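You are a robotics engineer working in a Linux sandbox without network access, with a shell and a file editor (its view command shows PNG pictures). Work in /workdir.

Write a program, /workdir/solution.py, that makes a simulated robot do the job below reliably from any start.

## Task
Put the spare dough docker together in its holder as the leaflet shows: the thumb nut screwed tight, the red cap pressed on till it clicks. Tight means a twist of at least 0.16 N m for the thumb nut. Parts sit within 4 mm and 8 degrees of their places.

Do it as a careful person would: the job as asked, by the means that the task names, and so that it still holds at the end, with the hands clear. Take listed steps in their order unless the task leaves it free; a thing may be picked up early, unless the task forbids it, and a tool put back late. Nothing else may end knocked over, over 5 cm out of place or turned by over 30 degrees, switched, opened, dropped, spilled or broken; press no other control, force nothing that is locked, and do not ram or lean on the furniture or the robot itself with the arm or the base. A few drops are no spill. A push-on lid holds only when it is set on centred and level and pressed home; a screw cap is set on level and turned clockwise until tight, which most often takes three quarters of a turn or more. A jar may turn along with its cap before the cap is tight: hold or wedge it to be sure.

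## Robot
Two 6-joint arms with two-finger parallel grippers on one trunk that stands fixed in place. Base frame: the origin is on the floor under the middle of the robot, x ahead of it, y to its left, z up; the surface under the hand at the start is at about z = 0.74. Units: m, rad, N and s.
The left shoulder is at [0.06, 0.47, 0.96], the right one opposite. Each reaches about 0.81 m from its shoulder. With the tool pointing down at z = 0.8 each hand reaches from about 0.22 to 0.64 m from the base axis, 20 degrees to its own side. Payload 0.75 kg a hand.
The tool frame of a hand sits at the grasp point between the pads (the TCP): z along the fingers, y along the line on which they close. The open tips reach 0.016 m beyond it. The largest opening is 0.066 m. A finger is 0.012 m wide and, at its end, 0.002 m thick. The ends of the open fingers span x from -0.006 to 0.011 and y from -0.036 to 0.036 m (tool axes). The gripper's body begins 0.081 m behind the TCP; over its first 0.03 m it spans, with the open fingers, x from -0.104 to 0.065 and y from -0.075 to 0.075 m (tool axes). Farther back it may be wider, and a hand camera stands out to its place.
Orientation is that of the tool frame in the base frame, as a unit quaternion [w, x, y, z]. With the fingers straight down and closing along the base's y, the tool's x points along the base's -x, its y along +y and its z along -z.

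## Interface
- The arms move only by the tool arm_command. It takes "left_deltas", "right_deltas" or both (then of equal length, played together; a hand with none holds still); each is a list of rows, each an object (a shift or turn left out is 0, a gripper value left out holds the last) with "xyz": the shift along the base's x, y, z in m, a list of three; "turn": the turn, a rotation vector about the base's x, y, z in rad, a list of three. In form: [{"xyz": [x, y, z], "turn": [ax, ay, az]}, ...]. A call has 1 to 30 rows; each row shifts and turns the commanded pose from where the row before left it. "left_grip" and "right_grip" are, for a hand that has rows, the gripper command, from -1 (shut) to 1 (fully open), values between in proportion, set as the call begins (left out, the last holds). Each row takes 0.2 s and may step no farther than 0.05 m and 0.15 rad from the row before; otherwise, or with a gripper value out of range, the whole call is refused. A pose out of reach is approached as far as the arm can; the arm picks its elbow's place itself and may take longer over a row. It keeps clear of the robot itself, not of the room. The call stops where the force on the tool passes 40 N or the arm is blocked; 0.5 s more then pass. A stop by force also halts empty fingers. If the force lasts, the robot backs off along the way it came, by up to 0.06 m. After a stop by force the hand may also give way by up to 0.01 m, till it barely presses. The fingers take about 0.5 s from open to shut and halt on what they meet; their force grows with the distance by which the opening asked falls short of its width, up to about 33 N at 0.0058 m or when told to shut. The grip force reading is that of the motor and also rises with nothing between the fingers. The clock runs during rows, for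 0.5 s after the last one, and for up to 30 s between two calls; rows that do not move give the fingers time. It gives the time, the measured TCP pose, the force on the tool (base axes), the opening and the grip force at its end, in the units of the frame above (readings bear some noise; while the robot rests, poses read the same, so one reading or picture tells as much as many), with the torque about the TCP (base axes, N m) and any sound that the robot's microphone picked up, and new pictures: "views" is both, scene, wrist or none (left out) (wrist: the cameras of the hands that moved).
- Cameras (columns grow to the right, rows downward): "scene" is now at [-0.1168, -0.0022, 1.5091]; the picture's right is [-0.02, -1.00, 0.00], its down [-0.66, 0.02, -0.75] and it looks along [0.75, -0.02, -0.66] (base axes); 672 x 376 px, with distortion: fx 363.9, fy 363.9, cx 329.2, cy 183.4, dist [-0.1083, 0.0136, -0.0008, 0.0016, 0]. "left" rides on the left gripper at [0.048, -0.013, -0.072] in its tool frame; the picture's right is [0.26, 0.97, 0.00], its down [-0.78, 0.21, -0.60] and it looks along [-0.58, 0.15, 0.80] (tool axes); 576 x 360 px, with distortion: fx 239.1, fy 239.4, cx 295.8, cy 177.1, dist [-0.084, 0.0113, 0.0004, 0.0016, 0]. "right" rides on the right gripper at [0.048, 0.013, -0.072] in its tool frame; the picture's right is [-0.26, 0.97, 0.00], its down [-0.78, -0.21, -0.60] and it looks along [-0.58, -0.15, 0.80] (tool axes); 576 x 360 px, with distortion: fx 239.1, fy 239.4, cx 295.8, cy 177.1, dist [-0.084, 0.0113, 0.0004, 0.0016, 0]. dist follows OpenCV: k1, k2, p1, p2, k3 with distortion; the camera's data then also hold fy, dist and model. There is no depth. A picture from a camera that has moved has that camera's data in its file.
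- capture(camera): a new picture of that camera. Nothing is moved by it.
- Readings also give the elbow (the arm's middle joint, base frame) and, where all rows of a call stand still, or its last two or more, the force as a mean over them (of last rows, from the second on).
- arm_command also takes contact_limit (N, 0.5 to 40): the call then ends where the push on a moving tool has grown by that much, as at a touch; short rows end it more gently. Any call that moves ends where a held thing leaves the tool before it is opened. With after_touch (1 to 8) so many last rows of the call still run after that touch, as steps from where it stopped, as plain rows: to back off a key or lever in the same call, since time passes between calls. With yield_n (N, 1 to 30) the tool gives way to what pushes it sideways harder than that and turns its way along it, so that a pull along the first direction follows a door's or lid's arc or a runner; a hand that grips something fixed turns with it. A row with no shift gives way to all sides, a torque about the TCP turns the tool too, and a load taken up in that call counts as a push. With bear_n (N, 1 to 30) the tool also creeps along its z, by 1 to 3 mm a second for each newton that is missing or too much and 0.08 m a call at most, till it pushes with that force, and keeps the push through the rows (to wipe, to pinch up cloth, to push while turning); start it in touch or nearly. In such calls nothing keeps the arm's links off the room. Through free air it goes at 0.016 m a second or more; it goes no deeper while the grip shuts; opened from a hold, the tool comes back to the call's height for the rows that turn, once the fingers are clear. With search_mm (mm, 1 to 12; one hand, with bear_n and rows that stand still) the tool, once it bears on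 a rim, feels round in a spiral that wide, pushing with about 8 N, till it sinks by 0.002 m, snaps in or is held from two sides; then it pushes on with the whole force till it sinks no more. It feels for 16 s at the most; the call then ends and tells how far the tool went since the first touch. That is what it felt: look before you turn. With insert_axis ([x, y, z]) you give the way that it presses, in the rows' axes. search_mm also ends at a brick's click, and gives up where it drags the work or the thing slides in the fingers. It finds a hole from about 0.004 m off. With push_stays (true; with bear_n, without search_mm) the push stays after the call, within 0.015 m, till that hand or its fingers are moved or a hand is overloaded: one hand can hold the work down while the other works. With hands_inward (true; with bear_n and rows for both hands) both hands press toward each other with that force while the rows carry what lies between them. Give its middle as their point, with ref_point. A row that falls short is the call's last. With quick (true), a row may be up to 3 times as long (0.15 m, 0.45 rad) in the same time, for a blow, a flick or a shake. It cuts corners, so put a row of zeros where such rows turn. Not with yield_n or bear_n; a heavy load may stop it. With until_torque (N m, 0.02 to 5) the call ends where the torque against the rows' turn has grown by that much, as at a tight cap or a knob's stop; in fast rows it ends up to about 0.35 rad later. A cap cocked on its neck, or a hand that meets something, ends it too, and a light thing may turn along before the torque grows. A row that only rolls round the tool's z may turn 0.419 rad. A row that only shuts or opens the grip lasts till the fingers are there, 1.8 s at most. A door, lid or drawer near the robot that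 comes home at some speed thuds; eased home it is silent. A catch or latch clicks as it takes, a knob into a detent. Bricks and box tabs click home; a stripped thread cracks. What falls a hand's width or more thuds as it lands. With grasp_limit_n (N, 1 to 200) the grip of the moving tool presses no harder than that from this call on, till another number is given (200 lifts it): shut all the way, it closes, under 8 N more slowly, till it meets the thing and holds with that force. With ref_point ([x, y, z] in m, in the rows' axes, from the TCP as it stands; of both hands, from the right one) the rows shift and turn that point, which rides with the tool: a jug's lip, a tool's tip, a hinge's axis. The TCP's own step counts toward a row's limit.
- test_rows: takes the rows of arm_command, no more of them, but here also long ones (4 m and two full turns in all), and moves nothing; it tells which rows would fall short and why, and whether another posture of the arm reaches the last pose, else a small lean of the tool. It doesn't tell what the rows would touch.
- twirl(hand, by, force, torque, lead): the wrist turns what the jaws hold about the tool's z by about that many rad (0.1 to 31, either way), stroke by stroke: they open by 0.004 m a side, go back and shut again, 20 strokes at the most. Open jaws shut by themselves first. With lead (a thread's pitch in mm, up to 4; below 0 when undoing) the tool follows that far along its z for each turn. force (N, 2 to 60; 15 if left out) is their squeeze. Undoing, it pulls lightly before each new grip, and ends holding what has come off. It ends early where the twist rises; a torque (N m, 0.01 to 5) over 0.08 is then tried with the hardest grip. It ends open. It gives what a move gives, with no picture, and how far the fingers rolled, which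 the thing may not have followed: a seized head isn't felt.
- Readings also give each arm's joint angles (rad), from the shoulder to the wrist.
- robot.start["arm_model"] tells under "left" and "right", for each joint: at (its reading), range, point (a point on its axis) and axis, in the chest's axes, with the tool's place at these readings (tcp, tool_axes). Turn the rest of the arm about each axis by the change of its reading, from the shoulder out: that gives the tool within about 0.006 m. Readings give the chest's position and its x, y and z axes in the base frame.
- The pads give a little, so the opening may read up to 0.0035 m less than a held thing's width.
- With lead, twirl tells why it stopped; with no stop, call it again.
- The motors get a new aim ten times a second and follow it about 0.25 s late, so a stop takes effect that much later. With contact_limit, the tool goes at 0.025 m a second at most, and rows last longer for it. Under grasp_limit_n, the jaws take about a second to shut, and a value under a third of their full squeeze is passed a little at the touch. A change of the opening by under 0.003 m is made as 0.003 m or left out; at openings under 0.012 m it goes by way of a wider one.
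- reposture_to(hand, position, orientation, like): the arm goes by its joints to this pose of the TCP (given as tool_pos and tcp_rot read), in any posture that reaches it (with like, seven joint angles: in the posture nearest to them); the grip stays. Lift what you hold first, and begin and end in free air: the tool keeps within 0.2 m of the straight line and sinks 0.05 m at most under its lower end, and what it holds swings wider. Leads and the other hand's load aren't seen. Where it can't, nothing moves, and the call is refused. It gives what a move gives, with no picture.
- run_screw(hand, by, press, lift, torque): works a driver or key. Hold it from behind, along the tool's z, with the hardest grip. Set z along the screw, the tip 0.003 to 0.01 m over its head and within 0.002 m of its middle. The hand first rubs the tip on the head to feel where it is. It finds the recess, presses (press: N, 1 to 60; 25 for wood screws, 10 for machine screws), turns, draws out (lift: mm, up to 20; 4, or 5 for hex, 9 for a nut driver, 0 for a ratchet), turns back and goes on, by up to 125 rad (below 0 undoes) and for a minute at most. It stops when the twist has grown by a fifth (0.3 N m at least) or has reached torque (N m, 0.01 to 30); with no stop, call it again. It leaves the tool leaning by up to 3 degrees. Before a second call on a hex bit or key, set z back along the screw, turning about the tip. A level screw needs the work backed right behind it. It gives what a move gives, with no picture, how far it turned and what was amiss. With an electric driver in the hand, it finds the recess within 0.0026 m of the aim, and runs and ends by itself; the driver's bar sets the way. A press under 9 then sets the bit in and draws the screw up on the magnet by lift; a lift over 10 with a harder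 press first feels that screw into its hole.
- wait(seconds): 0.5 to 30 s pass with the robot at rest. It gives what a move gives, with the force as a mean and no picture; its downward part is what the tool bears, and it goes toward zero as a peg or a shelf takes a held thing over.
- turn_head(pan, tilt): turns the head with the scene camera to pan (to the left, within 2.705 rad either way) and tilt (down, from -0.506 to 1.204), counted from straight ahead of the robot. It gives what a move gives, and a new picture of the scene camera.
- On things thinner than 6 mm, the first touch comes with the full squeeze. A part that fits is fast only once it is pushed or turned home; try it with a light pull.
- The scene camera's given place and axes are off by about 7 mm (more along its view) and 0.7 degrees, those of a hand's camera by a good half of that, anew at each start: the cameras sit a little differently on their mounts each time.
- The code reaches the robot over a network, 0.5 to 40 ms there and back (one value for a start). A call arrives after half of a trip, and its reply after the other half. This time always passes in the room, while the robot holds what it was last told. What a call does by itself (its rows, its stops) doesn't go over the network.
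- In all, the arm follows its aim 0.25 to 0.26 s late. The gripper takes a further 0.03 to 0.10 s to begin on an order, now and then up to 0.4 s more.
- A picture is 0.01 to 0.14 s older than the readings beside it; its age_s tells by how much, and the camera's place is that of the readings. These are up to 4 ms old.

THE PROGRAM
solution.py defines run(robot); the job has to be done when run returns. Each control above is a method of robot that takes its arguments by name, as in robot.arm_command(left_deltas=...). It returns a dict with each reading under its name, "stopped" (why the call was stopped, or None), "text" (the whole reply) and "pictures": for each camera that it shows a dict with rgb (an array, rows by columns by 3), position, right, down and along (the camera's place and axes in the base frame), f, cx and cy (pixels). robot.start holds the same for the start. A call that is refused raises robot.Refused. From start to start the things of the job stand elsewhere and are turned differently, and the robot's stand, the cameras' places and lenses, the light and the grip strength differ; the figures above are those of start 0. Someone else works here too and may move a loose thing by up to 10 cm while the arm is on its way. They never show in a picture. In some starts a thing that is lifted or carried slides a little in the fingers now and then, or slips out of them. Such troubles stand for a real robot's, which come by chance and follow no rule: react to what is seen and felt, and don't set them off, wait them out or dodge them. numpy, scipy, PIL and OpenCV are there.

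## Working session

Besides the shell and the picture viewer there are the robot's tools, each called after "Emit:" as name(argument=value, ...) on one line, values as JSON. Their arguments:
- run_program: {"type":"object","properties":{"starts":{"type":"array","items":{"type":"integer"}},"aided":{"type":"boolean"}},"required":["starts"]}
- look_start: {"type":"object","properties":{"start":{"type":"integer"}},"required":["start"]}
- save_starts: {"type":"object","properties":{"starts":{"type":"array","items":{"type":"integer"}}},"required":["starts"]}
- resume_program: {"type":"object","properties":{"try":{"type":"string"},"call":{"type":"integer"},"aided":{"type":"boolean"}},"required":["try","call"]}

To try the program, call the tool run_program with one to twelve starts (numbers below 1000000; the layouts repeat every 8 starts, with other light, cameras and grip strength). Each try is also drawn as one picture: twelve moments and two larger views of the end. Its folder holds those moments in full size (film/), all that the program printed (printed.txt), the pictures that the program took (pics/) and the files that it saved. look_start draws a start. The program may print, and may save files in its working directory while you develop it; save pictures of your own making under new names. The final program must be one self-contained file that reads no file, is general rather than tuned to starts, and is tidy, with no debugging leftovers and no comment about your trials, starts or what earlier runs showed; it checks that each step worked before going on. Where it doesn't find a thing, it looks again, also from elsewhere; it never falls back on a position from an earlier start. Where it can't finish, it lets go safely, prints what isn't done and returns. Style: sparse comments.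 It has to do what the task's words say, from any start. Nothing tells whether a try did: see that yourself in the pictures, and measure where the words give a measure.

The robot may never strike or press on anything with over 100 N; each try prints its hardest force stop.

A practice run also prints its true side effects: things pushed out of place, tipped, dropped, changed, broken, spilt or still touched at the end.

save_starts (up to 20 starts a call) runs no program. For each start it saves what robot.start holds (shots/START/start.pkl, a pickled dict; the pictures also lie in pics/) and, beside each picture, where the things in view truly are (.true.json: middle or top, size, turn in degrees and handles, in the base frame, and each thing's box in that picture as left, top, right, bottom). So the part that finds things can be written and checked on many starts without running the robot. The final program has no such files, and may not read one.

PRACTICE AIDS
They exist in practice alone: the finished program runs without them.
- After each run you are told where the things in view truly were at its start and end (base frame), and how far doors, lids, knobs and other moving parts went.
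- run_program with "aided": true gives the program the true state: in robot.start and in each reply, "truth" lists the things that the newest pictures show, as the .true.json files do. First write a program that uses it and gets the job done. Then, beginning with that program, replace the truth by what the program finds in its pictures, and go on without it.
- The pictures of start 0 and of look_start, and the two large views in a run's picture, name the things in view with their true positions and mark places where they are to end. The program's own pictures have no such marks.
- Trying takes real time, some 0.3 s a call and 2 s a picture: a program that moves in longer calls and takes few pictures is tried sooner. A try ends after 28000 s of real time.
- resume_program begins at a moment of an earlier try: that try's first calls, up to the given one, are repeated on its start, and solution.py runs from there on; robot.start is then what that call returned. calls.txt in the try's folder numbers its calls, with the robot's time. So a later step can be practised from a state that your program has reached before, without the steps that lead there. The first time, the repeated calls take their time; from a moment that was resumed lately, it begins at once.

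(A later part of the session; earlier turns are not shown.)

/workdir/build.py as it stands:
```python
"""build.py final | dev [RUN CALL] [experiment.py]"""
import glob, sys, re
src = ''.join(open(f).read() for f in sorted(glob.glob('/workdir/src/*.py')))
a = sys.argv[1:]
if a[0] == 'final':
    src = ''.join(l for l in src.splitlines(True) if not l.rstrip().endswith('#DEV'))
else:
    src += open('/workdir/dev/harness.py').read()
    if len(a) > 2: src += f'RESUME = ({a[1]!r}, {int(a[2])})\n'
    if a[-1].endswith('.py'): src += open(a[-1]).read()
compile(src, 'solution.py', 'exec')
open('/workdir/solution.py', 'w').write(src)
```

Emit:
run_program(starts=[84,86,87], aided=true)

```text
start 84: the program ran to its end; ended at 2356 s after 1770 calls; force stops 0; side effects: none; picture: runs/034_start84/film.png
truly, at the start (base frame, m): brass bush middle [0.607, -0.146, 0.744], turned -80.0 degrees; spiked wheel middle [0.428, 0.047, 0.745], turned -95.0 degrees; wheel spacer middle [0.468, -0.086, 0.744], turned -97.0 degrees; spiked wheel middle [0.426, 0.132, 0.745], turned -56.0 degrees; wheel spacer middle [0.467, -0.274, 0.744], turned -92.0 degrees; spiked wheel middle [0.473, 0.275, 0.745], turned -71.0 degrees; wheel spacer middle [0.395, -0.199, 0.744], turned -107.0 degrees; spiked wheel middle [0.671, 0.095, 0.745], turned -68.0 degrees; wheel spacer middle [0.517, -0.198, 0.744], turned -61.0 degrees; spiked wheel middle [0.527, 0.11, 0.745], turned -42.0 degrees; wheel spacer middle [0.666, -0.158, 0.744], turned -79.0 degrees; spiked wheel middle [0.607, 0.237, 0.745], turned -35.0 degrees; brass bush middle [0.578, -0.223, 0.744], turned -97.0 degrees; thumb nut middle [0.577, -0.325, 0.746], turned -80.0 degrees; axle cap middle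 [0.687, -0.236, 0.748], turned -102.0 degrees; docker frame middle [0.626, -0.07, 0.838], turned -90.0 degrees
truly, at the end (base frame, m): brass bush middle [0.607, -0.146, 0.744], turned -80.0 degrees; spiked wheel middle [0.841, -0.292, 0.745], turned -156.0 degrees; wheel spacer middle [0.815, -0.259, 0.744], turned 151.0 degrees; spiked wheel middle [0.35, -0.248, 0.745], turned -60.0 degrees; wheel spacer middle [0.467, -0.274, 0.744], turned -92.0 degrees; spiked wheel middle [0.473, 0.275, 0.745], turned -71.0 degrees; wheel spacer middle [0.395, -0.199, 0.744], turned -107.0 degrees; spiked wheel middle [0.425, 0.169, 0.745], turned -120.0 degrees; wheel spacer middle [0.517, -0.198, 0.744], turned -61.0 degrees; spiked wheel middle [0.742, 0.139, 0.745], turned -31.0 degrees; wheel spacer middle [0.666, -0.158, 0.744], turned -79.0 degrees; spiked wheel middle [0.583, 0.174, 0.745], turned -89.0 degrees; brass bush middle [0.799, -0.217, 0.744], turned -54.0 degrees; thumb nut middle [0.577, -0.325, 0.746], turned -80.0 degrees; docker frame middle [0.626, -0.07, 0.838], turned -90.0 degrees
                                                                                                                                                                                                                                                                                                                                                                                                                                                                                                                                                                                                                                                                                                                                                                                                                                                                                                                                                                                                                                                                                                                                                                                                                                                                                                                          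                                                                                                                                                                                                                                                                                                                                                                                                                                                                                                                                                                                                                                                                                                                                                                                                                                                                                                                                                                                                                                                                                                                                                                                                                                  
DONE calls 1770 clock 2356.0 real 1984

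start 86: the program ran to its end; ended at 1924 s after 1372 calls; force stops 0; side effects: none; picture: runs/034_start86/film.png
truly, at the start (base frame, m): brass bush middle [0.626, -0.134, 0.744], turned -108.0 degrees; spiked wheel middle [0.393, -0.028, 0.745], turned -84.0 degrees; wheel spacer middle [0.418, -0.125, 0.744], turned -81.0 degrees; spiked wheel middle [0.474, 0.062, 0.745], turned -71.0 degrees; wheel spacer middle [0.367, -0.168, 0.744], turned -56.0 degrees; spiked wheel middle [0.347, 0.133, 0.745], turned -69.0 degrees; wheel spacer middle [0.471, -0.271, 0.744], turned -94.0 degrees; spiked wheel middle [0.602, 0.019, 0.745], turned -53.0 degrees; wheel spacer middle [0.645, -0.189, 0.744], turned -55.0 degrees; spiked wheel middle [0.473, 0.157, 0.745], turned -53.0 degrees; wheel spacer middle [0.494, -0.141, 0.744], turned -45.0 degrees; spiked wheel middle [0.653, 0.299, 0.745], turned -42.0 degrees; brass bush middle [0.625, -0.307, 0.744], turned -85.0 degrees; thumb nut middle [0.391, -0.378, 0.746], turned -122.0 degrees; docker frame middle [0.626, -0.07, 0.838], turned -90.0 degrees
truly, at the end (base frame, m): brass bush middle [0.753, -0.236, 0.744], turned -146.0 degrees; spiked wheel middle [0.738, -0.338, 0.745], turned -91.0 degrees; wheel spacer middle [0.418, -0.125, 0.744], turned -81.0 degrees; spiked wheel middle [0.676, 0.053, 0.745], turned -60.0 degrees; wheel spacer middle [0.367, -0.168, 0.744], turned -56.0 degrees; spiked wheel middle [0.347, 0.133, 0.745], turned -69.0 degrees; wheel spacer middle [0.471, -0.271, 0.744], turned -94.0 degrees; spiked wheel middle [0.577, 0.167, 0.745], turned -59.0 degrees; wheel spacer middle [0.576, -0.175, 0.744], turned 2.0 degrees; spiked wheel middle [0.473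, 0.157, 0.745], turned -53.0 degrees; wheel spacer middle [0.736, -0.183, 0.744], turned -53.0 degrees; spiked wheel middle [0.653, 0.299, 0.745], turned -42.0 degrees; brass bush middle [0.625, -0.307, 0.744], turned -85.0 degrees; thumb nut middle [0.416, -0.253, 0.746], turned -137.0 degrees; docker frame middle [0.626, -0.07, 0.838], turned -90.0 degrees
                                                                                                                                                                                                                                                                                                                                                                                                                                                                                                                                                                                                                                                                                                                                                                                                                                                                                                                                                                                                                                                                                                                                                                                                                                                                                                                                                                                                                                                                                                                                                                                                                                                                                                                                                                                                                                                                                                                                                                                                                                                                                                                      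                                                                                                                                                                                                                                                                                                                                                                                                                                      
DONE calls 1372 clock 1923.9 real 1700

start 87: the program ran to its end; ended at 1954 s after 1449 calls; force stops 0; side effects: none; picture: runs/034_start87/film.png
truly, at the start (base frame, m): brass bush middle [0.599, -0.068, 0.744], turned -123.0 degrees; spiked wheel middle [0.44, 0.075, 0.745], turned -119.0 degrees; wheel spacer middle [0.453, -0.044, 0.744], turned -96.0 degrees; spiked wheel middle [0.452, 0.182, 0.745], turned -113.0 degrees; wheel spacer middle [0.423, -0.166, 0.744], turned -50.0 degrees; spiked wheel middle [0.459, 0.345, 0.745], turned -30.0 degrees; wheel spacer middle [0.374, -0.162, 0.744], turned -41.0 degrees; spiked wheel middle [0.651, 0.118, 0.745], turned -91.0 degrees; wheel spacer middle [0.537, -0.103, 0.744], turned -38.0 degrees; spiked wheel middle [0.544, 0.233, 0.745], turned -44.0 degrees; wheel spacer middle [0.42, -0.088, 0.744], turned -47.0 degrees; spiked wheel middle [0.606, 0.373, 0.745], turned -22.0 degrees; brass bush middle [0.592, -0.197, 0.744], turned -70.0 degrees; thumb nut middle [0.448, -0.279, 0.746], turned -58.0 degrees; axle cap middle [0.545, -0.27, 0.748], turned -53.0 degrees; docker frame middle [0.626, 0.03, 0.838], turned -90.0 degrees
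truly, at the end (base frame, m): brass bush middle [0.34, -0.245, 0.744], turned -111.0 degrees; spiked wheel middle [0.499, -0.167, 0.745], turned -91.0 degrees; wheel spacer middle [0.499, -0.244, 0.744], turned -124.0 degrees; spiked wheel middle [0.452, 0.182, 0.745], turned -113.0 degrees; wheel spacer middle [0.423, -0.166, 0.744], turned -50.0 degrees; spiked wheel middle [0.459, 0.345, 0.745], turned -30.0 degrees; wheel spacer middle [0.374, -0.162, 0.744], turned -41.0 degrees; spiked wheel middle [0.651, 0.118, 0.745], turned -91.0 degrees; wheel spacer middle [0.537, -0.103, 0.744], turned -38.0 degrees; spiked wheel middle [0.544, 0.233, 0.745], turned -44.0 degrees; wheel spacer middle [0.691, -0.058, 0.744], turned -58.0 degrees; spiked wheel middle [0.606, 0.373, 0.745], turned -22.0 degrees; thumb nut middle [0.42, -0.248, 0.746], turned -85.0 degrees
                                                                                                                                                                                                                                                                                                                                                                                                                                                                                                                                                                                                                                                                                                                                                                                                                                                                                                                                                                                                                                                                                                                                                                                                                                                                                                                                                                                                                                                                                                                                                                             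                                                                                                                                                                                                                                                                                                                                                                                                                                                                                                                                                                                                                                                                                                                                                                                                                                                                                                                                                                               
DONE calls 1449 clock 1954.1 real 1633
```

```bash
cd /workdir; for d in runs/034_*; do echo "#### $d"; grep -E "^SET |FETCHED|GAVE|NO SETUP|SETBACK|drawn #" $d/printed.txt | sed -E 's/ r[0-9]+ .* w/ w/; s/stopped in row.*left the tool.*/SLIP/; s/SETBACK the //; s/[a-z]+ had to be drawn closer/./' | cut -c1-90 | awk '{k=$0; gsub(/[-0-9. ]+/,"",k); if(k!=p) printf "%s%s", ($0 ~ /^(SET |NO SET)/ ? "\n" : " | "), $0; p=k}'; echo; grep -A3 "tilt 55" $d/printed.txt | grep -o "lying.*" | sed -E 's/.* q ([0-9.]+) .*/\1/' | tr '\n' ' '; echo; done
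```

```text
#### runs/034_start84

SET wheel right [ 802.9 -322.7  745. ] reach 0.757 |     drawn #111 w14.8 | . | FETCHED wheel
SET spacer right [ 776.  -286.5  744.5] reach 0.739 | spacer has to be taken another way |     drawn #222 w20.1 | . | FETCHED spacer
SET wheel right [ 806.7 -318.   745. ] reach 0.762 | wheel is not where it was |     drawn #375 w0.0 | . | wheel was not found within reach | GAVE UP wheel enough
NO SETUP nut no far spot
SET wheel right [ 746.5 -172.8  745. ] reach 0.748 | wheel was not found within reach |     drawn #682 w14.8 | . | wheel was not found within reach | FETCHED wheel
SET cap right [ 764.5 -255.9  748. ] reach 0.736 |     drawn #824 w14.4 | . | FETCHED cap
SET wheel left [738.1 133.6 745. ] reach 0.757 | FETCHED wheel
SET bush right [ 760.1 -234.2  744.5] reach 0.739 | bush has to be taken another way |     drawn #1023 w0.0 | . | bush was not found within reach | GAVE UP bush enough
SET wheel left [691.6  74.  745. ] reach 0.745 |     drawn #1235 w14.8 | . | wheel was not found within reach | FETCHED wheel
SET spacer right [ 778.6 -287.3  744.5] reach 0.741 |     drawn #1377 w0.0 | . | spacer was not found within reach | GAVE UP spacer enough
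SET wheel left [647.3  12.4 745. ] reach 0.744 |     drawn #1687 w14.8 | . | wheel was not found within reach | FETCHED wheel
0.73 0.95 0.91 0.39 0.74 0.97 0.89 0.56 0.77 0.61 0.75 
#### runs/034_start86

SET wheel right [ 776.2 -208.1  745. ] reach 0.762 |     drawn #107 w14.9 | . | FETCHED wheel
SET spacer right [ 739.4 -177.9  744.5] reach 0.740 | FETCHED spacer
SET wheel right [ 784.8 -265.   745. ] reach 0.753 | wheel was not found within reach |     drawn #327 w14.9 | . | FETCHED wheel
SET nut right [ 784.4 -305.   746. ] reach 0.743 |     drawn #422 w28.3 | . | nut was not found within reach | FETCHED nut
SET wheel right [ 803.4 -326.6  745. ] reach 0.757 |     drawn #564 w14.9 | . | FETCHED wheel
SET cap right [ 779.2 -313.   748. ] reach 0.736 |     drawn #657 w14.5 | . | FETCHED cap
SET wheel right [ 789.  -318.3  745. ] reach 0.745 |     drawn #752 w14.9 | . | FETCHED wheel
SET bush right [ 757.  -232.5  744.5] reach 0.736 | bush was not found within reach | GAVE UP bush enough | SETBACK gone 2
SET wheel left [679.4  57.5 745. ] reach 0.744 | FETCHED wheel
SET spacer right [ 716.9 -134.5  744.5] reach 0.738 |     drawn #1336 w20.2 | . | FETCHED spacer
NO SETUP wheel no far spot
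0.70 0.70 0.96 0.75 
#### runs/034_start87

SET wheel right [ 805.1 -305.2  745. ] reach 0.763 |     drawn #110 w15.0 | . | FETCHED wheel
SET spacer right [ 722.9 -141.2  744.5] reach 0.740 |     drawn #213 w20.2 | . | FETCHED spacer
SET wheel right [ 787.6 -245.8  745. ] reach 0.761 |     drawn #310 w15.0 | . | FETCHED wheel
SET nut right [ 742.3 -171.5  746. ] reach 0.745 |     drawn #454 w28.1 | . | FETCHED nut
SET wheel right [ 790.5 -285.2  745. ] reach 0.754 |     drawn #553 w15.0 | . | FETCHED wheel
SET cap right [ 761.7 -235.7  748. ] reach 0.740 | cap was not found within reach |     drawn #649 w14.5 | . | FETCHED cap
SET wheel right [ 791.8 -317.   745. ] reach 0.748 |     drawn #746 w15.0 | . | FETCHED wheel
SET bush right [ 766.2 -247.9  744.5] reach 0.740 |     drawn #843 w14.5 | . | FETCHED bush
SET wheel right [ 776.2 -268.6  745. ] reach 0.744 |     drawn #940 w0.0 | . |     drawn #959 w15.0 | . | FETCHED wheel
SET spacer right [684.6 -65.9 744.5] reach 0.744 |     drawn #1058 w0.0 | . | spacer was not found within reach | GAVE UP spacer enough
SET wheel right [ 787.5 -290.5  745. ] reach 0.749 |     drawn #1411 w15.0 | . | FETCHED wheel
0.75 0.98 0.73 0.91 0.72 0.76 0.97 0.70 
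```

```bash
cd /workdir && cp -r src bak/src_291555 && python3 build.py dev
```

```text
(no output)
```

Emit:
run_program(starts=[206,300,301,302,303,304,305,306,307,308,309,310])

```text
start 206: the program ran to its end; ended at 1073 s after 751 calls; force stops 0; side effects: none; picture: runs/035_start206/film.png
truly, at the start (base frame, m): brass bush middle [0.626, -0.134, 0.744], turned -108.0 degrees; spiked wheel middle [0.393, -0.028, 0.745], turned -84.0 degrees; wheel spacer middle [0.418, -0.125, 0.744], turned -81.0 degrees; spiked wheel middle [0.474, 0.062, 0.745], turned -70.0 degrees; wheel spacer middle [0.367, -0.168, 0.744], turned -56.0 degrees; spiked wheel middle [0.347, 0.133, 0.745], turned -69.0 degrees; wheel spacer middle [0.471, -0.27, 0.744], turned -94.0 degrees; spiked wheel middle [0.602, 0.019, 0.745], turned -53.0 degrees; wheel spacer middle [0.645, -0.189, 0.744], turned -55.0 degrees; spiked wheel middle [0.473, 0.157, 0.745], turned -53.0 degrees; wheel spacer middle [0.494, -0.141, 0.744], turned -45.0 degrees; spiked wheel middle [0.653, 0.299, 0.745], turned -42.0 degrees; brass bush middle [0.625, -0.307, 0.744], turned -85.0 degrees; thumb nut middle [0.392, -0.378, 0.746], turned -122.0 degrees; axle cap middle [0.588, -0.421, 0.748], turned -94.0 degrees; docker frame middle [0.626, -0.07, 0.838], turned -90.0 degrees
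truly, at the end (base frame, m): spiked wheel middle [0.535, -0.069, 0.79], turned -98.0 degrees; wheel spacer middle [0.535, -0.069, 0.818], turned -92.0 degrees; spiked wheel middle [0.535, -0.07, 0.809], turned -66.0 degrees; wheel spacer middle [0.535, -0.069, 0.837], turned -60.0 degrees; spiked wheel middle [0.535, -0.068, 0.865], turned -66.0 degrees; wheel spacer middle [0.535, -0.068, 0.856], turned -77.0 degrees; spiked wheel middle [0.535, -0.068, 0.846], turned -59.0 degrees; wheel spacer middle [0.535, -0.068, 0.874], turned -30.0 degrees; spiked wheel middle [0.535, -0.069, 0.827], turned -67.0 degrees; wheel spacer middle [0.535, -0.069, 0.799], turned -45.0 degrees; spiked wheel middle [0.535, -0.068, 0.884], turned -57.0 degrees; brass bush middle [0.535, -0.068, 0.893], turned -72.0 degrees; thumb nut middle [0.535, -0.068, 0.906], turned -97.0 degrees; axle cap middle [0.535, -0.068, 0.923], turned -61.0 degrees; docker frame middle [0.626, -0.07, 0.838], turned -91.0 degrees
                                                                                                                                                                                                                                                                                                                                                                                                                                                                                                                                                                                                                                                                                                                                                                                                                                                                                                                                                                                                                                                                                                                                                                                                                                                                                                                                                                                                                                            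                                                                                                                                                                                                                                                                                                                                                                                                                                                                                                                                                                                                                                                                                                                                                                                                                                                                                                                                                                                                                                                                                                                 
DONE calls 751 clock 1072.9 real 3575

start 300: the program ran to its end; ended at 1080 s after 766 calls; force stops 0; side effects: none; picture: runs/035_start300/film.png
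truly, at the start (base frame, m): brass bush middle [0.607, -0.146, 0.744], turned -80.0 degrees; spiked wheel middle [0.428, 0.047, 0.745], turned -95.0 degrees; wheel spacer middle [0.468, -0.086, 0.744], turned -97.0 degrees; spiked wheel middle [0.426, 0.132, 0.745], turned -56.0 degrees; wheel spacer middle [0.467, -0.274, 0.744], turned -92.0 degrees; spiked wheel middle [0.473, 0.275, 0.745], turned -71.0 degrees; wheel spacer middle [0.395, -0.199, 0.744], turned -107.0 degrees; spiked wheel middle [0.671, 0.096, 0.745], turned -68.0 degrees; wheel spacer middle [0.517, -0.198, 0.744], turned -61.0 degrees; spiked wheel middle [0.527, 0.11, 0.745], turned -42.0 degrees; wheel spacer middle [0.666, -0.158, 0.744], turned -79.0 degrees; spiked wheel middle [0.607, 0.237, 0.745], turned -35.0 degrees; brass bush middle [0.578, -0.223, 0.744], turned -97.0 degrees; thumb nut middle [0.577, -0.325, 0.746], turned -80.0 degrees; axle cap middle [0.687, -0.236, 0.748], turned -102.0 degrees; docker frame middle [0.626, -0.07, 0.838], turned -90.0 degrees
truly, at the end (base frame, m): brass bush middle [0.536, -0.068, 0.893], turned -81.0 degrees; spiked wheel middle [0.536, -0.069, 0.79], turned -88.0 degrees; wheel spacer middle [0.536, -0.069, 0.799], turned -94.0 degrees; spiked wheel middle [0.536, -0.069, 0.827], turned -50.0 degrees; wheel spacer middle [0.536, -0.069, 0.856], turned -70.0 degrees; spiked wheel middle [0.536, -0.069, 0.884], turned -85.0 degrees; wheel spacer middle [0.536, -0.069, 0.818], turned -83.0 degrees; spiked wheel middle [0.536, -0.069, 0.846], turned -85.0 degrees; wheel spacer middle [0.536, -0.069, 0.837], turned -43.0 degrees; spiked wheel middle [0.536, -0.069, 0.809], turned -51.0 degrees; wheel spacer middle [0.536, -0.068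, 0.874], turned -79.0 degrees; spiked wheel middle [0.536, -0.069, 0.865], turned -66.0 degrees; thumb nut middle [0.536, -0.068, 0.906], turned -58.0 degrees; axle cap middle [0.536, -0.068, 0.923], turned -67.0 degrees; docker frame middle [0.626, -0.07, 0.838], turned -91.0 degrees
                                                                                                                                                                                                                                                                                                                                                                                                                                                                                                                                                                                                                                                                                                                                                                                                                                                                                                                                                                                                                                                                                                                                                                                                                                                                                                                                                                                                                                                                                                                                                                                                                                                                                                                                                                                                                                                                                                                                                                                                                                                                                                                                                                                                 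                                                                                                                                                                                                                                                                                                                                                            
DONE calls 766 clock 1079.9 real 3649

start 301: the program ran to its end; ended at 1067 s after 769 calls; force stops 0; side effects: none; picture: runs/035_start301/film.png
truly, at the start (base frame, m): brass bush middle [0.615, -0.198, 0.744], turned -68.0 degrees; spiked wheel middle [0.4, -0.062, 0.745], turned -100.0 degrees; wheel spacer middle [0.527, -0.138, 0.744], turned -114.0 degrees; spiked wheel middle [0.451, 0.125, 0.745], turned -83.0 degrees; wheel spacer middle [0.478, -0.183, 0.744], turned -114.0 degrees; spiked wheel middle [0.393, 0.227, 0.745], turned -60.0 degrees; wheel spacer middle [0.513, -0.339, 0.744], turned -69.0 degrees; spiked wheel middle [0.518, 0.027, 0.745], turned -62.0 degrees; wheel spacer middle [0.637, -0.269, 0.744], turned -67.0 degrees; spiked wheel middle [0.545, 0.157, 0.745], turned -21.0 degrees; wheel spacer middle [0.563, -0.237, 0.744], turned -75.0 degrees; spiked wheel middle [0.543, 0.265, 0.745], turned -18.0 degrees; brass bush middle [0.695, -0.258, 0.744], turned -91.0 degrees; thumb nut middle [0.599, -0.441, 0.746], turned -100.0 degrees; axle cap middle [0.656, -0.377, 0.748], turned -70.0 degrees; docker frame middle [0.626, -0.07, 0.838], turned -90.0 degrees
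truly, at the end (base frame, m): spiked wheel middle [0.536, -0.071, 0.79], turned -125.0 degrees; wheel spacer middle [0.536, -0.07, 0.818], turned -128.0 degrees; spiked wheel middle [0.536, -0.07, 0.809], turned -98.0 degrees; spiked wheel middle [0.536, -0.071, 0.865], turned -66.0 degrees; wheel spacer middle [0.536, -0.071, 0.856], turned -46.0 degrees; spiked wheel middle [0.536, -0.071, 0.846], turned -96.0 degrees; wheel spacer middle [0.535, -0.071, 0.874], turned -46.0 degrees; spiked wheel middle [0.536, -0.071, 0.827], turned -36.0 degrees; wheel spacer middle [0.536, -0.071, 0.837], turned -66.0 degrees; spiked wheel middle [0.535, -0.071, 0.884], turned -46.0 degrees; brass bush middle [0.535, -0.071, 0.893], turned -94.0 degrees; thumb nut middle [0.535, -0.072, 0.906], turned -64.0 degrees; axle cap middle [0.535, -0.072, 0.923], turned -61.0 degrees; dough docker leaflet middle [0.784, 0.249, 0.873], turned -101.0 degrees; docker frame middle [0.626, -0.071, 0.838], turned -90.0 degrees
                                                                                                                                                                                                                                                                                                                                                                                                                                                                                                                                                                                                                                                                                                                                                                                                                                                                                                                                                                                                                                                                                                                                                                                                                                                                                                                                                                                                                                  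                                                                                                                                                                                                                                                                                                                                                                                                                                                                                                                                                                                                                                                                                                                                                                                                                                                                                                                                                                                                                                                                                                                           
DONE calls 769 clock 1066.5 real 3782

start 302: the program ran to its end; ended at 1088 s after 773 calls; force stops 0; side effects: none; picture: runs/035_start302/film.png
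truly, at the start (base frame, m): brass bush middle [0.626, -0.134, 0.744], turned -108.0 degrees; spiked wheel middle [0.393, -0.028, 0.745], turned -84.0 degrees; wheel spacer middle [0.418, -0.125, 0.744], turned -81.0 degrees; spiked wheel middle [0.474, 0.062, 0.745], turned -70.0 degrees; wheel spacer middle [0.367, -0.168, 0.744], turned -56.0 degrees; spiked wheel middle [0.347, 0.133, 0.745], turned -69.0 degrees; wheel spacer middle [0.471, -0.27, 0.744], turned -94.0 degrees; spiked wheel middle [0.602, 0.019, 0.745], turned -53.0 degrees; wheel spacer middle [0.645, -0.189, 0.744], turned -55.0 degrees; spiked wheel middle [0.473, 0.157, 0.745], turned -53.0 degrees; wheel spacer middle [0.494, -0.141, 0.744], turned -45.0 degrees; spiked wheel middle [0.653, 0.299, 0.745], turned -42.0 degrees; brass bush middle [0.625, -0.307, 0.744], turned -85.0 degrees; thumb nut middle [0.392, -0.378, 0.746], turned -122.0 degrees; axle cap middle [0.588, -0.421, 0.748], turned -94.0 degrees; docker frame middle [0.626, -0.07, 0.838], turned -90.0 degrees
truly, at the end (base frame, m): spiked wheel middle [0.535, -0.07, 0.79], turned -97.0 degrees; wheel spacer middle [0.535, -0.07, 0.799], turned -89.0 degrees; spiked wheel middle [0.535, -0.07, 0.809], turned -66.0 degrees; wheel spacer middle [0.536, -0.07, 0.837], turned -49.0 degrees; spiked wheel middle [0.536, -0.07, 0.865], turned -63.0 degrees; wheel spacer middle [0.536, -0.07, 0.856], turned -82.0 degrees; spiked wheel middle [0.536, -0.07, 0.846], turned -65.0 degrees; wheel spacer middle [0.536, -0.07, 0.874], turned -26.0 degrees; spiked wheel middle [0.535, -0.07, 0.827], turned -50.0 degrees; wheel spacer middle [0.535, -0.07, 0.818], turned -20.0 degrees; spiked wheel middle [0.536, -0.07, 0.884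], turned -56.0 degrees; brass bush middle [0.536, -0.07, 0.893], turned -62.0 degrees; thumb nut middle [0.535, -0.07, 0.906], turned -97.0 degrees; axle cap middle [0.535, -0.07, 0.923], turned -60.0 degrees; docker frame middle [0.626, -0.07, 0.838], turned -90.0 degrees
                                                                                                                                                                                                                                                                                                                                                                                                                                                                                                                                                                                                                                                                                                                                                                                                                                                                                                                                                                                                                                                                                                                                                                                                                                                                                                                                                                                                                                                                                                                                                                                                                                                                                                                                                                                                                                                                                                                                                                                                                                                                                                                                                                                                             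                                                                                                                                                                                                                                                                                                                                                
DONE calls 773 clock 1087.8 real 3700

start 303: the program ran to its end; ended at 1124 s after 818 calls; force stops 0; side effects: none; picture: runs/035_start303/film.png
truly, at the start (base frame, m): brass bush middle [0.599, -0.068, 0.744], turned -123.0 degrees; spiked wheel middle [0.44, 0.075, 0.745], turned -119.0 degrees; wheel spacer middle [0.453, -0.044, 0.744], turned -96.0 degrees; spiked wheel middle [0.452, 0.182, 0.745], turned -113.0 degrees; wheel spacer middle [0.423, -0.166, 0.744], turned -50.0 degrees; spiked wheel middle [0.459, 0.345, 0.745], turned -30.0 degrees; wheel spacer middle [0.374, -0.162, 0.744], turned -41.0 degrees; spiked wheel middle [0.651, 0.118, 0.745], turned -91.0 degrees; wheel spacer middle [0.537, -0.103, 0.744], turned -38.0 degrees; spiked wheel middle [0.544, 0.233, 0.745], turned -44.0 degrees; wheel spacer middle [0.42, -0.088, 0.744], turned -47.0 degrees; spiked wheel middle [0.606, 0.373, 0.745], turned -22.0 degrees; brass bush middle [0.592, -0.197, 0.744], turned -70.0 degrees; thumb nut middle [0.448, -0.279, 0.746], turned -58.0 degrees; axle cap middle [0.545, -0.27, 0.748], turned -53.0 degrees; docker frame middle [0.626, 0.03, 0.838], turned -90.0 degrees
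truly, at the end (base frame, m): spiked wheel middle [0.535, 0.03, 0.79], turned -120.0 degrees; spiked wheel middle [0.535, 0.03, 0.809], turned -117.0 degrees; wheel spacer middle [0.535, 0.03, 0.874], turned -40.0 degrees; spiked wheel middle [0.535, 0.03, 0.865], turned -40.0 degrees; wheel spacer middle [0.536, 0.03, 0.856], turned -33.0 degrees; spiked wheel middle [0.535, 0.03, 0.846], turned -89.0 degrees; spiked wheel middle [0.535, 0.03, 0.827], turned -44.0 degrees; spiked wheel middle [0.535, 0.03, 0.884], turned -38.0 degrees; brass bush middle [0.536, 0.03, 0.893], turned -22.0 degrees; thumb nut middle [0.535, 0.03, 0.906], turned -35.0 degrees; axle cap middle [0.535, 0.03, 0.923], turned -31.0 degrees
                                                                                                                                                                                                                                                                                                                                                                                                                                                                                                                                                                                                                                                                                                                                                                                                                                                                                                                                                                                                                                                                                                                                                                                                                                                                                                                                                                                                                                                                                                                                                                                                                                                                                                                                      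                                                                                                                                                                                                                                                                                                                                                                                                                                                                                                                                                                                                                                                                                                                                                                                                                       
DONE calls 818 clock 1123.7 real 4055

start 304: the program ran to its end; ended at 1095 s after 792 calls; force stops 0; side effects: none; picture: runs/035_start304/film.png
truly, at the start (base frame, m): brass bush middle [0.665, -0.129, 0.744], turned -69.0 degrees; spiked wheel middle [0.421, 0.05, 0.745], turned -72.0 degrees; wheel spacer middle [0.48, -0.125, 0.744], turned -65.0 degrees; spiked wheel middle [0.421, 0.158, 0.745], turned -59.0 degrees; wheel spacer middle [0.548, -0.141, 0.744], turned -106.0 degrees; spiked wheel middle [0.475, 0.254, 0.745], turned -92.0 degrees; wheel spacer middle [0.518, -0.361, 0.744], turned -82.0 degrees; spiked wheel middle [0.525, 0.021, 0.745], turned -48.0 degrees; wheel spacer middle [0.535, -0.207, 0.744], turned -79.0 degrees; spiked wheel middle [0.563, 0.134, 0.745], turned -75.0 degrees; wheel spacer middle [0.59, -0.274, 0.744], turned -83.0 degrees; spiked wheel middle [0.6, 0.237, 0.745], turned -36.0 degrees; brass bush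 middle [0.607, -0.228, 0.744], turned -76.0 degrees; thumb nut middle [0.356, -0.3, 0.746], turned -129.0 degrees; axle cap middle [0.547, -0.299, 0.748], turned -114.0 degrees
truly, at the end (base frame, m): brass bush middle [0.535, -0.071, 0.893], turned -77.0 degrees; spiked wheel middle [0.536, -0.07, 0.79], turned -93.0 degrees; wheel spacer middle [0.535, -0.07, 0.799], turned -68.0 degrees; spiked wheel middle [0.536, -0.07, 0.827], turned -61.0 degrees; wheel spacer middle [0.536, -0.07, 0.837], turned -113.0 degrees; spiked wheel middle [0.536, -0.07, 0.865], turned -125.0 degrees; wheel spacer middle [0.536, -0.07, 0.874], turned -60.0 degrees; spiked wheel middle [0.536, -0.07, 0.809], turned -50.0 degrees; wheel spacer middle [0.536, -0.07, 0.818], turned -72.0 degrees; spiked wheel middle [0.536, -0.07, 0.846], turned -94.0 degrees; wheel spacer middle [0.536, -0.07, 0.856], turned -64.0 degrees; spiked wheel middle [0.536, -0.07, 0.884], turned -60.0 degrees; thumb nut middle [0.535, -0.071, 0.906], turned -120.0 degrees; axle cap middle [0.535, -0.071, 0.923], turned -93.0 degrees; docker frame middle [0.626, -0.07, 0.838], turned -90.0 degrees
                                                                                                                                                                                                                                                                                                                                                                                                                                                                                                                                                                                                                                                                                                                                                                                                                                                                                                                                                                                                                                                                                                                                                                                                                                                                 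                                                                                                                                                                                                                                                                                                                                                                                                                                                                                                                                                                                                                                                                                                                                                                                                                                                                                                                                                                                                                                                                                                                                                                                                                                                                                            
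DONE calls 792 clock 1095.2 real 3837

start 305: the program ran to its end; ended at 1089 s after 776 calls; force stops 0; side effects: none; picture: runs/035_start305/film.png
truly, at the start (base frame, m): brass bush middle [0.647, -0.11, 0.744], turned -117.0 degrees; spiked wheel middle [0.453, 0.054, 0.745], turned -116.0 degrees; wheel spacer middle [0.438, -0.065, 0.744], turned -87.0 degrees; spiked wheel middle [0.463, 0.176, 0.745], turned -105.0 degrees; wheel spacer middle [0.381, -0.038, 0.744], turned -103.0 degrees; spiked wheel middle [0.478, 0.386, 0.745], turned -43.0 degrees; wheel spacer middle [0.391, -0.153, 0.744], turned -60.0 degrees; spiked wheel middle [0.58, 0.123, 0.745], turned -75.0 degrees; wheel spacer middle [0.5, -0.108, 0.744], turned -34.0 degrees; spiked wheel middle [0.586, 0.241, 0.745], turned -38.0 degrees; wheel spacer middle [0.55, -0.088, 0.744], turned -78.0 degrees; spiked wheel middle [0.583, 0.391, 0.745], turned -50.0 degrees; brass bush middle [0.597, -0.043, 0.744], turned -88.0 degrees; thumb nut middle [0.522, -0.32, 0.746], turned -118.0 degrees; axle cap middle [0.6, -0.242, 0.748], turned -68.0 degrees; docker frame middle [0.626, 0.03, 0.838], turned -90.0 degrees
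truly, at the end (base frame, m): brass bush middle [0.536, 0.029, 0.893], turned -111.0 degrees; spiked wheel middle [0.535, 0.03, 0.79], turned -118.0 degrees; spiked wheel middle [0.535, 0.03, 0.809], turned -119.0 degrees; spiked wheel middle [0.535, 0.029, 0.884], turned -81.0 degrees; wheel spacer middle [0.536, 0.029, 0.874], turned -56.0 degrees; spiked wheel middle [0.535, 0.029, 0.846], turned -88.0 degrees; wheel spacer middle [0.536, 0.029, 0.856], turned -40.0 degrees; spiked wheel middle [0.535, 0.029, 0.827], turned -63.0 degrees; spiked wheel middle [0.535, 0.029, 0.865], turned -90.0 degrees; thumb nut middle [0.535, 0.029, 0.906], turned -90.0 degrees; axle cap middle [0.535, 0.029, 0.923], turned -44.0 degrees; dough docker leaflet middle [0.805, 0.3, 0.873], turned -105.0 degrees
                                                                                                                                                                                                                                                                                                                                                                                                                                                                                                                                                                                                                                                                                                                                                                                                                                                                                                                                                                                                                                                                                                                                                                                                                                                                                                                                                                                                                                                                                                                                                                                                                                                    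                                                                                                                                                                                                                                                                                                                                                                                                                                                                                                                                                                                                                                                                                                                                                                                                                                                                                                         
DONE calls 776 clock 1088.8 real 3931

start 306: the program ran to its end; ended at 1496 s after 1174 calls; force stops 0; side effects: none; picture: runs/035_start306/film.png
truly, at the start (base frame, m): brass bush middle [0.467, 0.029, 0.744], turned -51.0 degrees; spiked wheel middle [0.449, 0.152, 0.745], turned -50.0 degrees; wheel spacer middle [0.54, -0.201, 0.744], turned -104.0 degrees; spiked wheel middle [0.467, 0.251, 0.745], turned -53.0 degrees; wheel spacer middle [0.423, -0.099, 0.744], turned -69.0 degrees; spiked wheel middle [0.405, 0.363, 0.745], turned -57.0 degrees; wheel spacer middle [0.529, -0.296, 0.744], turned -84.0 degrees; spiked wheel middle [0.68, 0.198, 0.745], turned -61.0 degrees; wheel spacer middle [0.515, -0.05, 0.744], turned -96.0 degrees; spiked wheel middle [0.586, 0.199, 0.745], turned -59.0 degrees; wheel spacer middle [0.444, -0.047, 0.744], turned -45.0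 degrees; spiked wheel middle [0.613, 0.326, 0.745], turned -20.0 degrees; brass bush middle [0.653, -0.098, 0.744], turned -82.0 degrees; thumb nut middle [0.362, -0.185, 0.746], turned -107.0 degrees; axle cap middle [0.644, -0.313, 0.748], turned -66.0 degrees; docker frame middle [0.626, 0.03, 0.838], turned -90.0 degrees
truly, at the end (base frame, m): spiked wheel middle [0.535, 0.03, 0.79], turned -59.0 degrees; spiked wheel middle [0.535, 0.03, 0.827], turned -58.0 degrees; wheel spacer middle [0.535, 0.03, 0.856], turned -28.0 degrees; spiked wheel middle [0.535, 0.029, 0.865], turned -73.0 degrees; wheel spacer middle [0.535, 0.029, 0.874], turned -43.0 degrees; spiked wheel middle [0.535, 0.029, 0.884], turned -51.0 degrees; spiked wheel middle [0.535, 0.03, 0.809], turned -88.0 degrees; spiked wheel middle [0.535, 0.03, 0.846], turned -28.0 degrees; brass bush middle [0.535, 0.03, 0.893], turned -53.0 degrees; thumb nut middle [0.535, 0.03, 0.906], turned -85.0 degrees; axle cap middle [0.535, 0.03, 0.923], turned -18.0 degrees
                                                                                                                                                                                                                                                                                                                                                                                                                                                                                                                                                                                                                                                                                                                                                                                                                                                                                                                                                                                                                                                                                                                                                                                                                                                                                                                                                                                             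                                                                                                                                                                                                                                                                                                                                                                                                                                                                                                                                                                                                                                                                                                                                                                                                                                                                                                                                                                                                                                                                                                                                                               
DONE calls 1174 clock 1496.0 real 4906

start 307: the program ran to its end; ended at 1132 s after 787 calls; force stops 0; side effects: none; picture: runs/035_start307/film.png
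truly, at the start (base frame, m): spiked wheel middle [0.419, 0.128, 0.745], turned -104.0 degrees; wheel spacer middle [0.583, -0.196, 0.744], turned -107.0 degrees; spiked wheel middle [0.446, 0.261, 0.745], turned -94.0 degrees; wheel spacer middle [0.49, -0.118, 0.744], turned -109.0 degrees; spiked wheel middle [0.361, 0.281, 0.745], turned -43.0 degrees; wheel spacer middle [0.397, -0.189, 0.744], turned -67.0 degrees; spiked wheel middle [0.512, 0.139, 0.745], turned -77.0 degrees; wheel spacer middle [0.485, -0.056, 0.744], turned -61.0 degrees; spiked wheel middle [0.638, 0.197, 0.745], turned -74.0 degrees; wheel spacer middle [0.426, -0.057, 0.744], turned -42.0 degrees; spiked wheel middle [0.589, 0.382, 0.745], turned -47.0 degrees; brass bush middle [0.663, -0.17, 0.744], turned -100.0 degrees; thumb nut middle [0.525, -0.24, 0.746], turned -93.0 degrees; axle cap middle [0.557, -0.147, 0.748], turned -86.0 degrees; docker frame middle [0.626, 0.03, 0.838], turned -90.0 degrees
truly, at the end (base frame, m): brass bush middle [0.536, 0.03, 0.893], turned -124.0 degrees; spiked wheel middle [0.535, 0.03, 0.809], turned -83.0 degrees; wheel spacer middle [0.536, 0.03, 0.874], turned -102.0 degrees; spiked wheel middle [0.535, 0.03, 0.827], turned -59.0 degrees; spiked wheel middle [0.535, 0.029, 0.846], turned -60.0 degrees; wheel spacer middle [0.535, 0.029, 0.856], turned -49.0 degrees; spiked wheel middle [0.535, 0.03, 0.79], turned -90.0 degrees; spiked wheel middle [0.535, 0.029, 0.865], turned -88.0 degrees; spiked wheel middle [0.536, 0.03, 0.884], turned -76.0 degrees; thumb nut middle [0.536, 0.03, 0.906], turned -73.0 degrees; axle cap middle [0.536, 0.029, 0.923], turned -56.0 degrees
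                                                                                                                                                                                                                                                                                                                                                                                                                                                                                                                                                                                                                                                                                                                                                                                                                                                                                                                                                                                                                                                                                                                                                                                                                                                                                                                                                                                                                                                                                                                                                                                                                                                                                                                                                                                                                                                                                                                                                                                                                                                                                                                                                                                                                                                                                                                                                                                                                                                                                                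                                                             
DONE calls 787 clock 1131.8 real 3677

start 308: the program ran to its end; ended at 1105 s after 784 calls; force stops 0; side effects: none; picture: runs/035_start308/film.png
truly, at the start (base frame, m): brass bush middle [0.607, -0.146, 0.744], turned -80.0 degrees; spiked wheel middle [0.428, 0.047, 0.745], turned -95.0 degrees; wheel spacer middle [0.468, -0.086, 0.744], turned -97.0 degrees; spiked wheel middle [0.426, 0.132, 0.745], turned -56.0 degrees; wheel spacer middle [0.467, -0.274, 0.744], turned -92.0 degrees; spiked wheel middle [0.473, 0.275, 0.745], turned -71.0 degrees; wheel spacer middle [0.395, -0.199, 0.744], turned -107.0 degrees; spiked wheel middle [0.671, 0.095, 0.745], turned -68.0 degrees; wheel spacer middle [0.517, -0.198, 0.744], turned -61.0 degrees; spiked wheel middle [0.527, 0.11, 0.745], turned -42.0 degrees; wheel spacer middle [0.666, -0.158, 0.744], turned -79.0 degrees; spiked wheel middle [0.607, 0.237, 0.745], turned -35.0 degrees; brass bush middle [0.578, -0.223, 0.744], turned -97.0 degrees; thumb nut middle [0.577, -0.325, 0.746], turned -80.0 degrees; axle cap middle [0.687, -0.236, 0.748], turned -102.0 degrees; docker frame middle [0.626, -0.07, 0.838], turned -90.0 degrees
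truly, at the end (base frame, m): brass bush middle [0.536, -0.07, 0.893], turned -83.0 degrees; spiked wheel middle [0.536, -0.07, 0.79], turned -76.0 degrees; spiked wheel middle [0.536, -0.069, 0.809], turned -55.0 degrees; wheel spacer middle [0.536, -0.069, 0.856], turned -68.0 degrees; spiked wheel middle [0.536, -0.07, 0.884], turned -177.0 degrees; wheel spacer middle [0.536, -0.07, 0.837], turned -88.0 degrees; spiked wheel middle [0.536, -0.07, 0.846], turned -88.0 degrees; wheel spacer middle [0.536, -0.07, 0.818], turned -47.0 degrees; spiked wheel middle [0.536, -0.07, 0.827], turned -51.0 degrees; wheel spacer middle [0.536, -0.07, 0.874], turned -57.0 degrees; spiked wheel middle [0.536, -0.069, 0.865], turned -50.0 degrees; thumb nut middle [0.535, -0.069, 0.906], turned -57.0 degrees; axle cap middle [0.535, -0.069, 0.923], turned -69.0 degrees; docker frame middle [0.626, -0.07, 0.838], turned -90.0 degrees
                                                                                                                                                                                                                                                                                                                                                                                                                                                                                                                                                                                                                                                                                                                                                                                                                                                                                                                                                                                                                                                                                                                                                                                                                                                                                                                                                                                                                                                                                                                    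                                                                                                                                                                                                                                                                                                                                                                                                                                                                                                                                                                                                                                                                                                                                                                                                                                                                                                                                                                                                                                         
DONE calls 784 clock 1105.3 real 3731

start 309: the program ran to its end; ended at 1110 s after 788 calls; force stops 0; side effects: none; picture: runs/035_start309/film.png
truly, at the start (base frame, m): brass bush middle [0.615, -0.198, 0.744], turned -68.0 degrees; spiked wheel middle [0.4, -0.062, 0.745], turned -100.0 degrees; wheel spacer middle [0.527, -0.138, 0.744], turned -114.0 degrees; spiked wheel middle [0.451, 0.125, 0.745], turned -83.0 degrees; wheel spacer middle [0.478, -0.183, 0.744], turned -114.0 degrees; spiked wheel middle [0.393, 0.227, 0.745], turned -60.0 degrees; wheel spacer middle [0.513, -0.339, 0.744], turned -69.0 degrees; spiked wheel middle [0.518, 0.027, 0.745], turned -62.0 degrees; wheel spacer middle [0.637, -0.269, 0.744], turned -67.0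 degrees; spiked wheel middle [0.545, 0.157, 0.745], turned -21.0 degrees; wheel spacer middle [0.563, -0.237, 0.744], turned -75.0 degrees; spiked wheel middle [0.543, 0.265, 0.745], turned -18.0 degrees; brass bush middle [0.695, -0.258, 0.744], turned -91.0 degrees; thumb nut middle [0.599, -0.441, 0.746], turned -100.0 degrees; axle cap middle [0.656, -0.377, 0.748], turned -70.0 degrees; docker frame middle [0.626, -0.07, 0.838], turned -90.0 degrees
truly, at the end (base frame, m): spiked wheel middle [0.535, -0.07, 0.79], turned -127.0 degrees; wheel spacer middle [0.535, -0.071, 0.818], turned -129.0 degrees; spiked wheel middle [0.535, -0.07, 0.809], turned -99.0 degrees; wheel spacer middle [0.535, -0.07, 0.799], turned -110.0 degrees; spiked wheel middle [0.535, -0.071, 0.865], turned -67.0 degrees; wheel spacer middle [0.535, -0.071, 0.874], turned -42.0 degrees; spiked wheel middle [0.535, -0.071, 0.846], turned -97.0 degrees; wheel spacer middle [0.535, -0.07, 0.856], turned -37.0 degrees; spiked wheel middle [0.535, -0.071, 0.827], turned -34.0 degrees; wheel spacer middle [0.535, -0.071, 0.837], turned -61.0 degrees; spiked wheel middle [0.535, -0.071, 0.884], turned -24.0 degrees; brass bush middle [0.535, -0.071, 0.893], turned -35.0 degrees; thumb nut middle [0.535, -0.071, 0.906], turned -66.0 degrees; axle cap middle [0.535, -0.071, 0.923], turned -24.0 degrees; dough docker leaflet middle [0.784, 0.249, 0.873], turned -101.0 degrees; docker frame middle [0.625, -0.071, 0.838], turned -90.0 degrees
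                                                                                                                                                                                                                                                                                                                                                                                                                                                                                                                                                                                                                                                                                                                                                                                                                                                                                                                                                                                                                                                                                                                                                                                                                                                                                                                                                                                                                                                                                                                                                                                                                                                                                                                                                                                                                                                                                                                                                                                                                                                                                                                                                                                                                                                                                                                                                                                                                                                                                                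                                                             
DONE calls 788 clock 1110.4 real 3865

start 310: the program ran to its end; ended at 1158 s after 828 calls; force stops 0; side effects: none; picture: runs/035_start310/film.png
truly, at the start (base frame, m): brass bush middle [0.626, -0.134, 0.744], turned -108.0 degrees; spiked wheel middle [0.393, -0.028, 0.745], turned -84.0 degrees; wheel spacer middle [0.418, -0.125, 0.744], turned -81.0 degrees; spiked wheel middle [0.474, 0.062, 0.745], turned -71.0 degrees; wheel spacer middle [0.367, -0.168, 0.744], turned -56.0 degrees; spiked wheel middle [0.347, 0.133, 0.745], turned -69.0 degrees; wheel spacer middle [0.471, -0.271, 0.744], turned -94.0 degrees; spiked wheel middle [0.602, 0.019, 0.745], turned -53.0 degrees; wheel spacer middle [0.645, -0.189, 0.744], turned -55.0 degrees; spiked wheel middle [0.473, 0.157, 0.745], turned -53.0 degrees; wheel spacer middle [0.494, -0.141, 0.744], turned -45.0 degrees; spiked wheel middle [0.653, 0.299, 0.745], turned -42.0 degrees; brass bush middle [0.625, -0.307, 0.744], turned -85.0 degrees; thumb nut middle [0.391, -0.378, 0.746], turned -122.0 degrees; axle cap middle [0.588, -0.421, 0.748], turned -94.0 degrees; docker frame middle [0.626, -0.07, 0.838], turned -90.0 degrees
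truly, at the end (base frame, m): spiked wheel middle [0.535, -0.07, 0.79], turned -98.0 degrees; wheel spacer middle [0.535, -0.071, 0.818], turned -75.0 degrees; spiked wheel middle [0.535, -0.07, 0.809], turned -53.0 degrees; wheel spacer middle [0.535, -0.071, 0.837], turned -62.0 degrees; spiked wheel middle [0.535, -0.071, 0.865], turned -66.0 degrees; wheel spacer middle [0.535, -0.071, 0.856], turned -84.0 degrees; spiked wheel middle [0.535, -0.071, 0.846], turned -69.0 degrees; wheel spacer middle [0.535, -0.071, 0.874], turned -60.0 degrees; spiked wheel middle [0.535, -0.071, 0.827], turned -64.0 degrees; spiked wheel middle [0.535, -0.071, 0.884], turned -74.0 degrees; brass bush middle [0.535, -0.071, 0.893], turned -54.0 degrees; thumb nut middle [0.535, -0.071, 0.906], turned -96.0 degrees; axle cap middle [0.535, -0.072, 0.923], turned -62.0 degrees; docker frame middle [0.626, -0.07, 0.838], turned -90.0 degrees
                                                                                                                                                                                                                                                                                                                                                                                                                                                                                                                                                                                                                                                                                                                                                                                                                                                                                                                                                                                                                                                                                                                                                                                                                                                                                                                                                                                                                                                                                                               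                                                                                                                                                                                                                                                                                                                                                                                                                                                                                                                                                                                                                                                                                                                                                                                                                                                                                                                                                                                                                                              
DONE calls 828 clock 1158.3 real 4177
```

```bash
cd /workdir && python3 build.py final && cp solution.py bak/final_b.py; for d in runs/035_*; do echo "## $d"; grep -E "SETBACK|drawn #|thud|REFUSED|crack|CAUGHT" $d/printed.txt | cut -c1-150; grep -E "WRENCH" $d/printed.txt | tail -2 | tr '\n' ' '; echo; done
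```

```text
## runs/035_start206
    WRENCH [32. 19. 47. 38.]     WRENCH [31.  4. 35. 39.] 
## runs/035_start300
SETBACK the spacer is not where it was
    WRENCH [29. 27. 39. 40.]     WRENCH [43. 45. 37. 32.] 
## runs/035_start301
    WRENCH [29. 26. 36. 25.]     WRENCH [23.  9. 34. 38.] 
## runs/035_start302
SETBACK the spacer is not where it was
    WRENCH [22. 17. 28. 34.]     WRENCH [-3. 34. 67. 42.] 
## runs/035_start303
    WRENCH [24.  5. 23. 36.]     WRENCH [-7. 27. 31. 41.] 
## runs/035_start304
   ! 104 arm_command ['heard: thud', 'stopped in row 12 (left hand): the held thing left the tool; the commanded pose is now the measured one'] [484.7
SETBACK the left arm stopped: stopped in row 12 (left hand): the held thing left the tool; the commanded pose is now the measured one
SETBACK the wheel is not on its seat
    WRENCH [17. 25. 30. 19.]     WRENCH [ 6. 31. 44. 46.] 
## runs/035_start305
    WRENCH [17. 30. 29. 44.]     WRENCH [-8. 40. 53. 41.] 
## runs/035_start306
SETBACK the wheel is not where it was
SETBACK the wheel does not go on the axle
    CAUGHT #804 r2030 [-2.4 -0.9 38.7] e[ 0 41  9 -9  4 10] F[ 2.8 -0.1 -4.4] Tz0.03 w33.2
    WRENCH [25. 25. 16. 15.]     WRENCH [11. 18. 38. 20.] 
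## runs/035_start307
SETBACK the left arm stopped: stopped in row 3 (left hand): the held thing left the tool; the commanded pose is now the measured one
    WRENCH [ 6.  8. 25. 30.]     WRENCH [47. 23. 16.  7.] 
## runs/035_start308
   ! 497 arm_command ['heard: thud', 'stopped in row 3 (left hand): the held thing left the tool; the commanded pose is now the measured one'] [555.3 
SETBACK the left arm stopped: stopped in row 3 (left hand): the held thing left the tool; the commanded pose is now the measured one
SETBACK the left arm stopped: stopped in row 1 (left hand): the held thing left the tool; the commanded pose is now the measured one
    WRENCH [30. 32. 47. 41.]     WRENCH [37. 40. 32. 16.] 
## runs/035_start309
SETBACK the spacer is not where it was
    WRENCH [26. 17. 51. 50.]     WRENCH [37. 24. 14. 54.] 
## runs/035_start310
    WRENCH [18. 39. 63. 44.]     WRENCH [20.  9. 53. 52.] 
```

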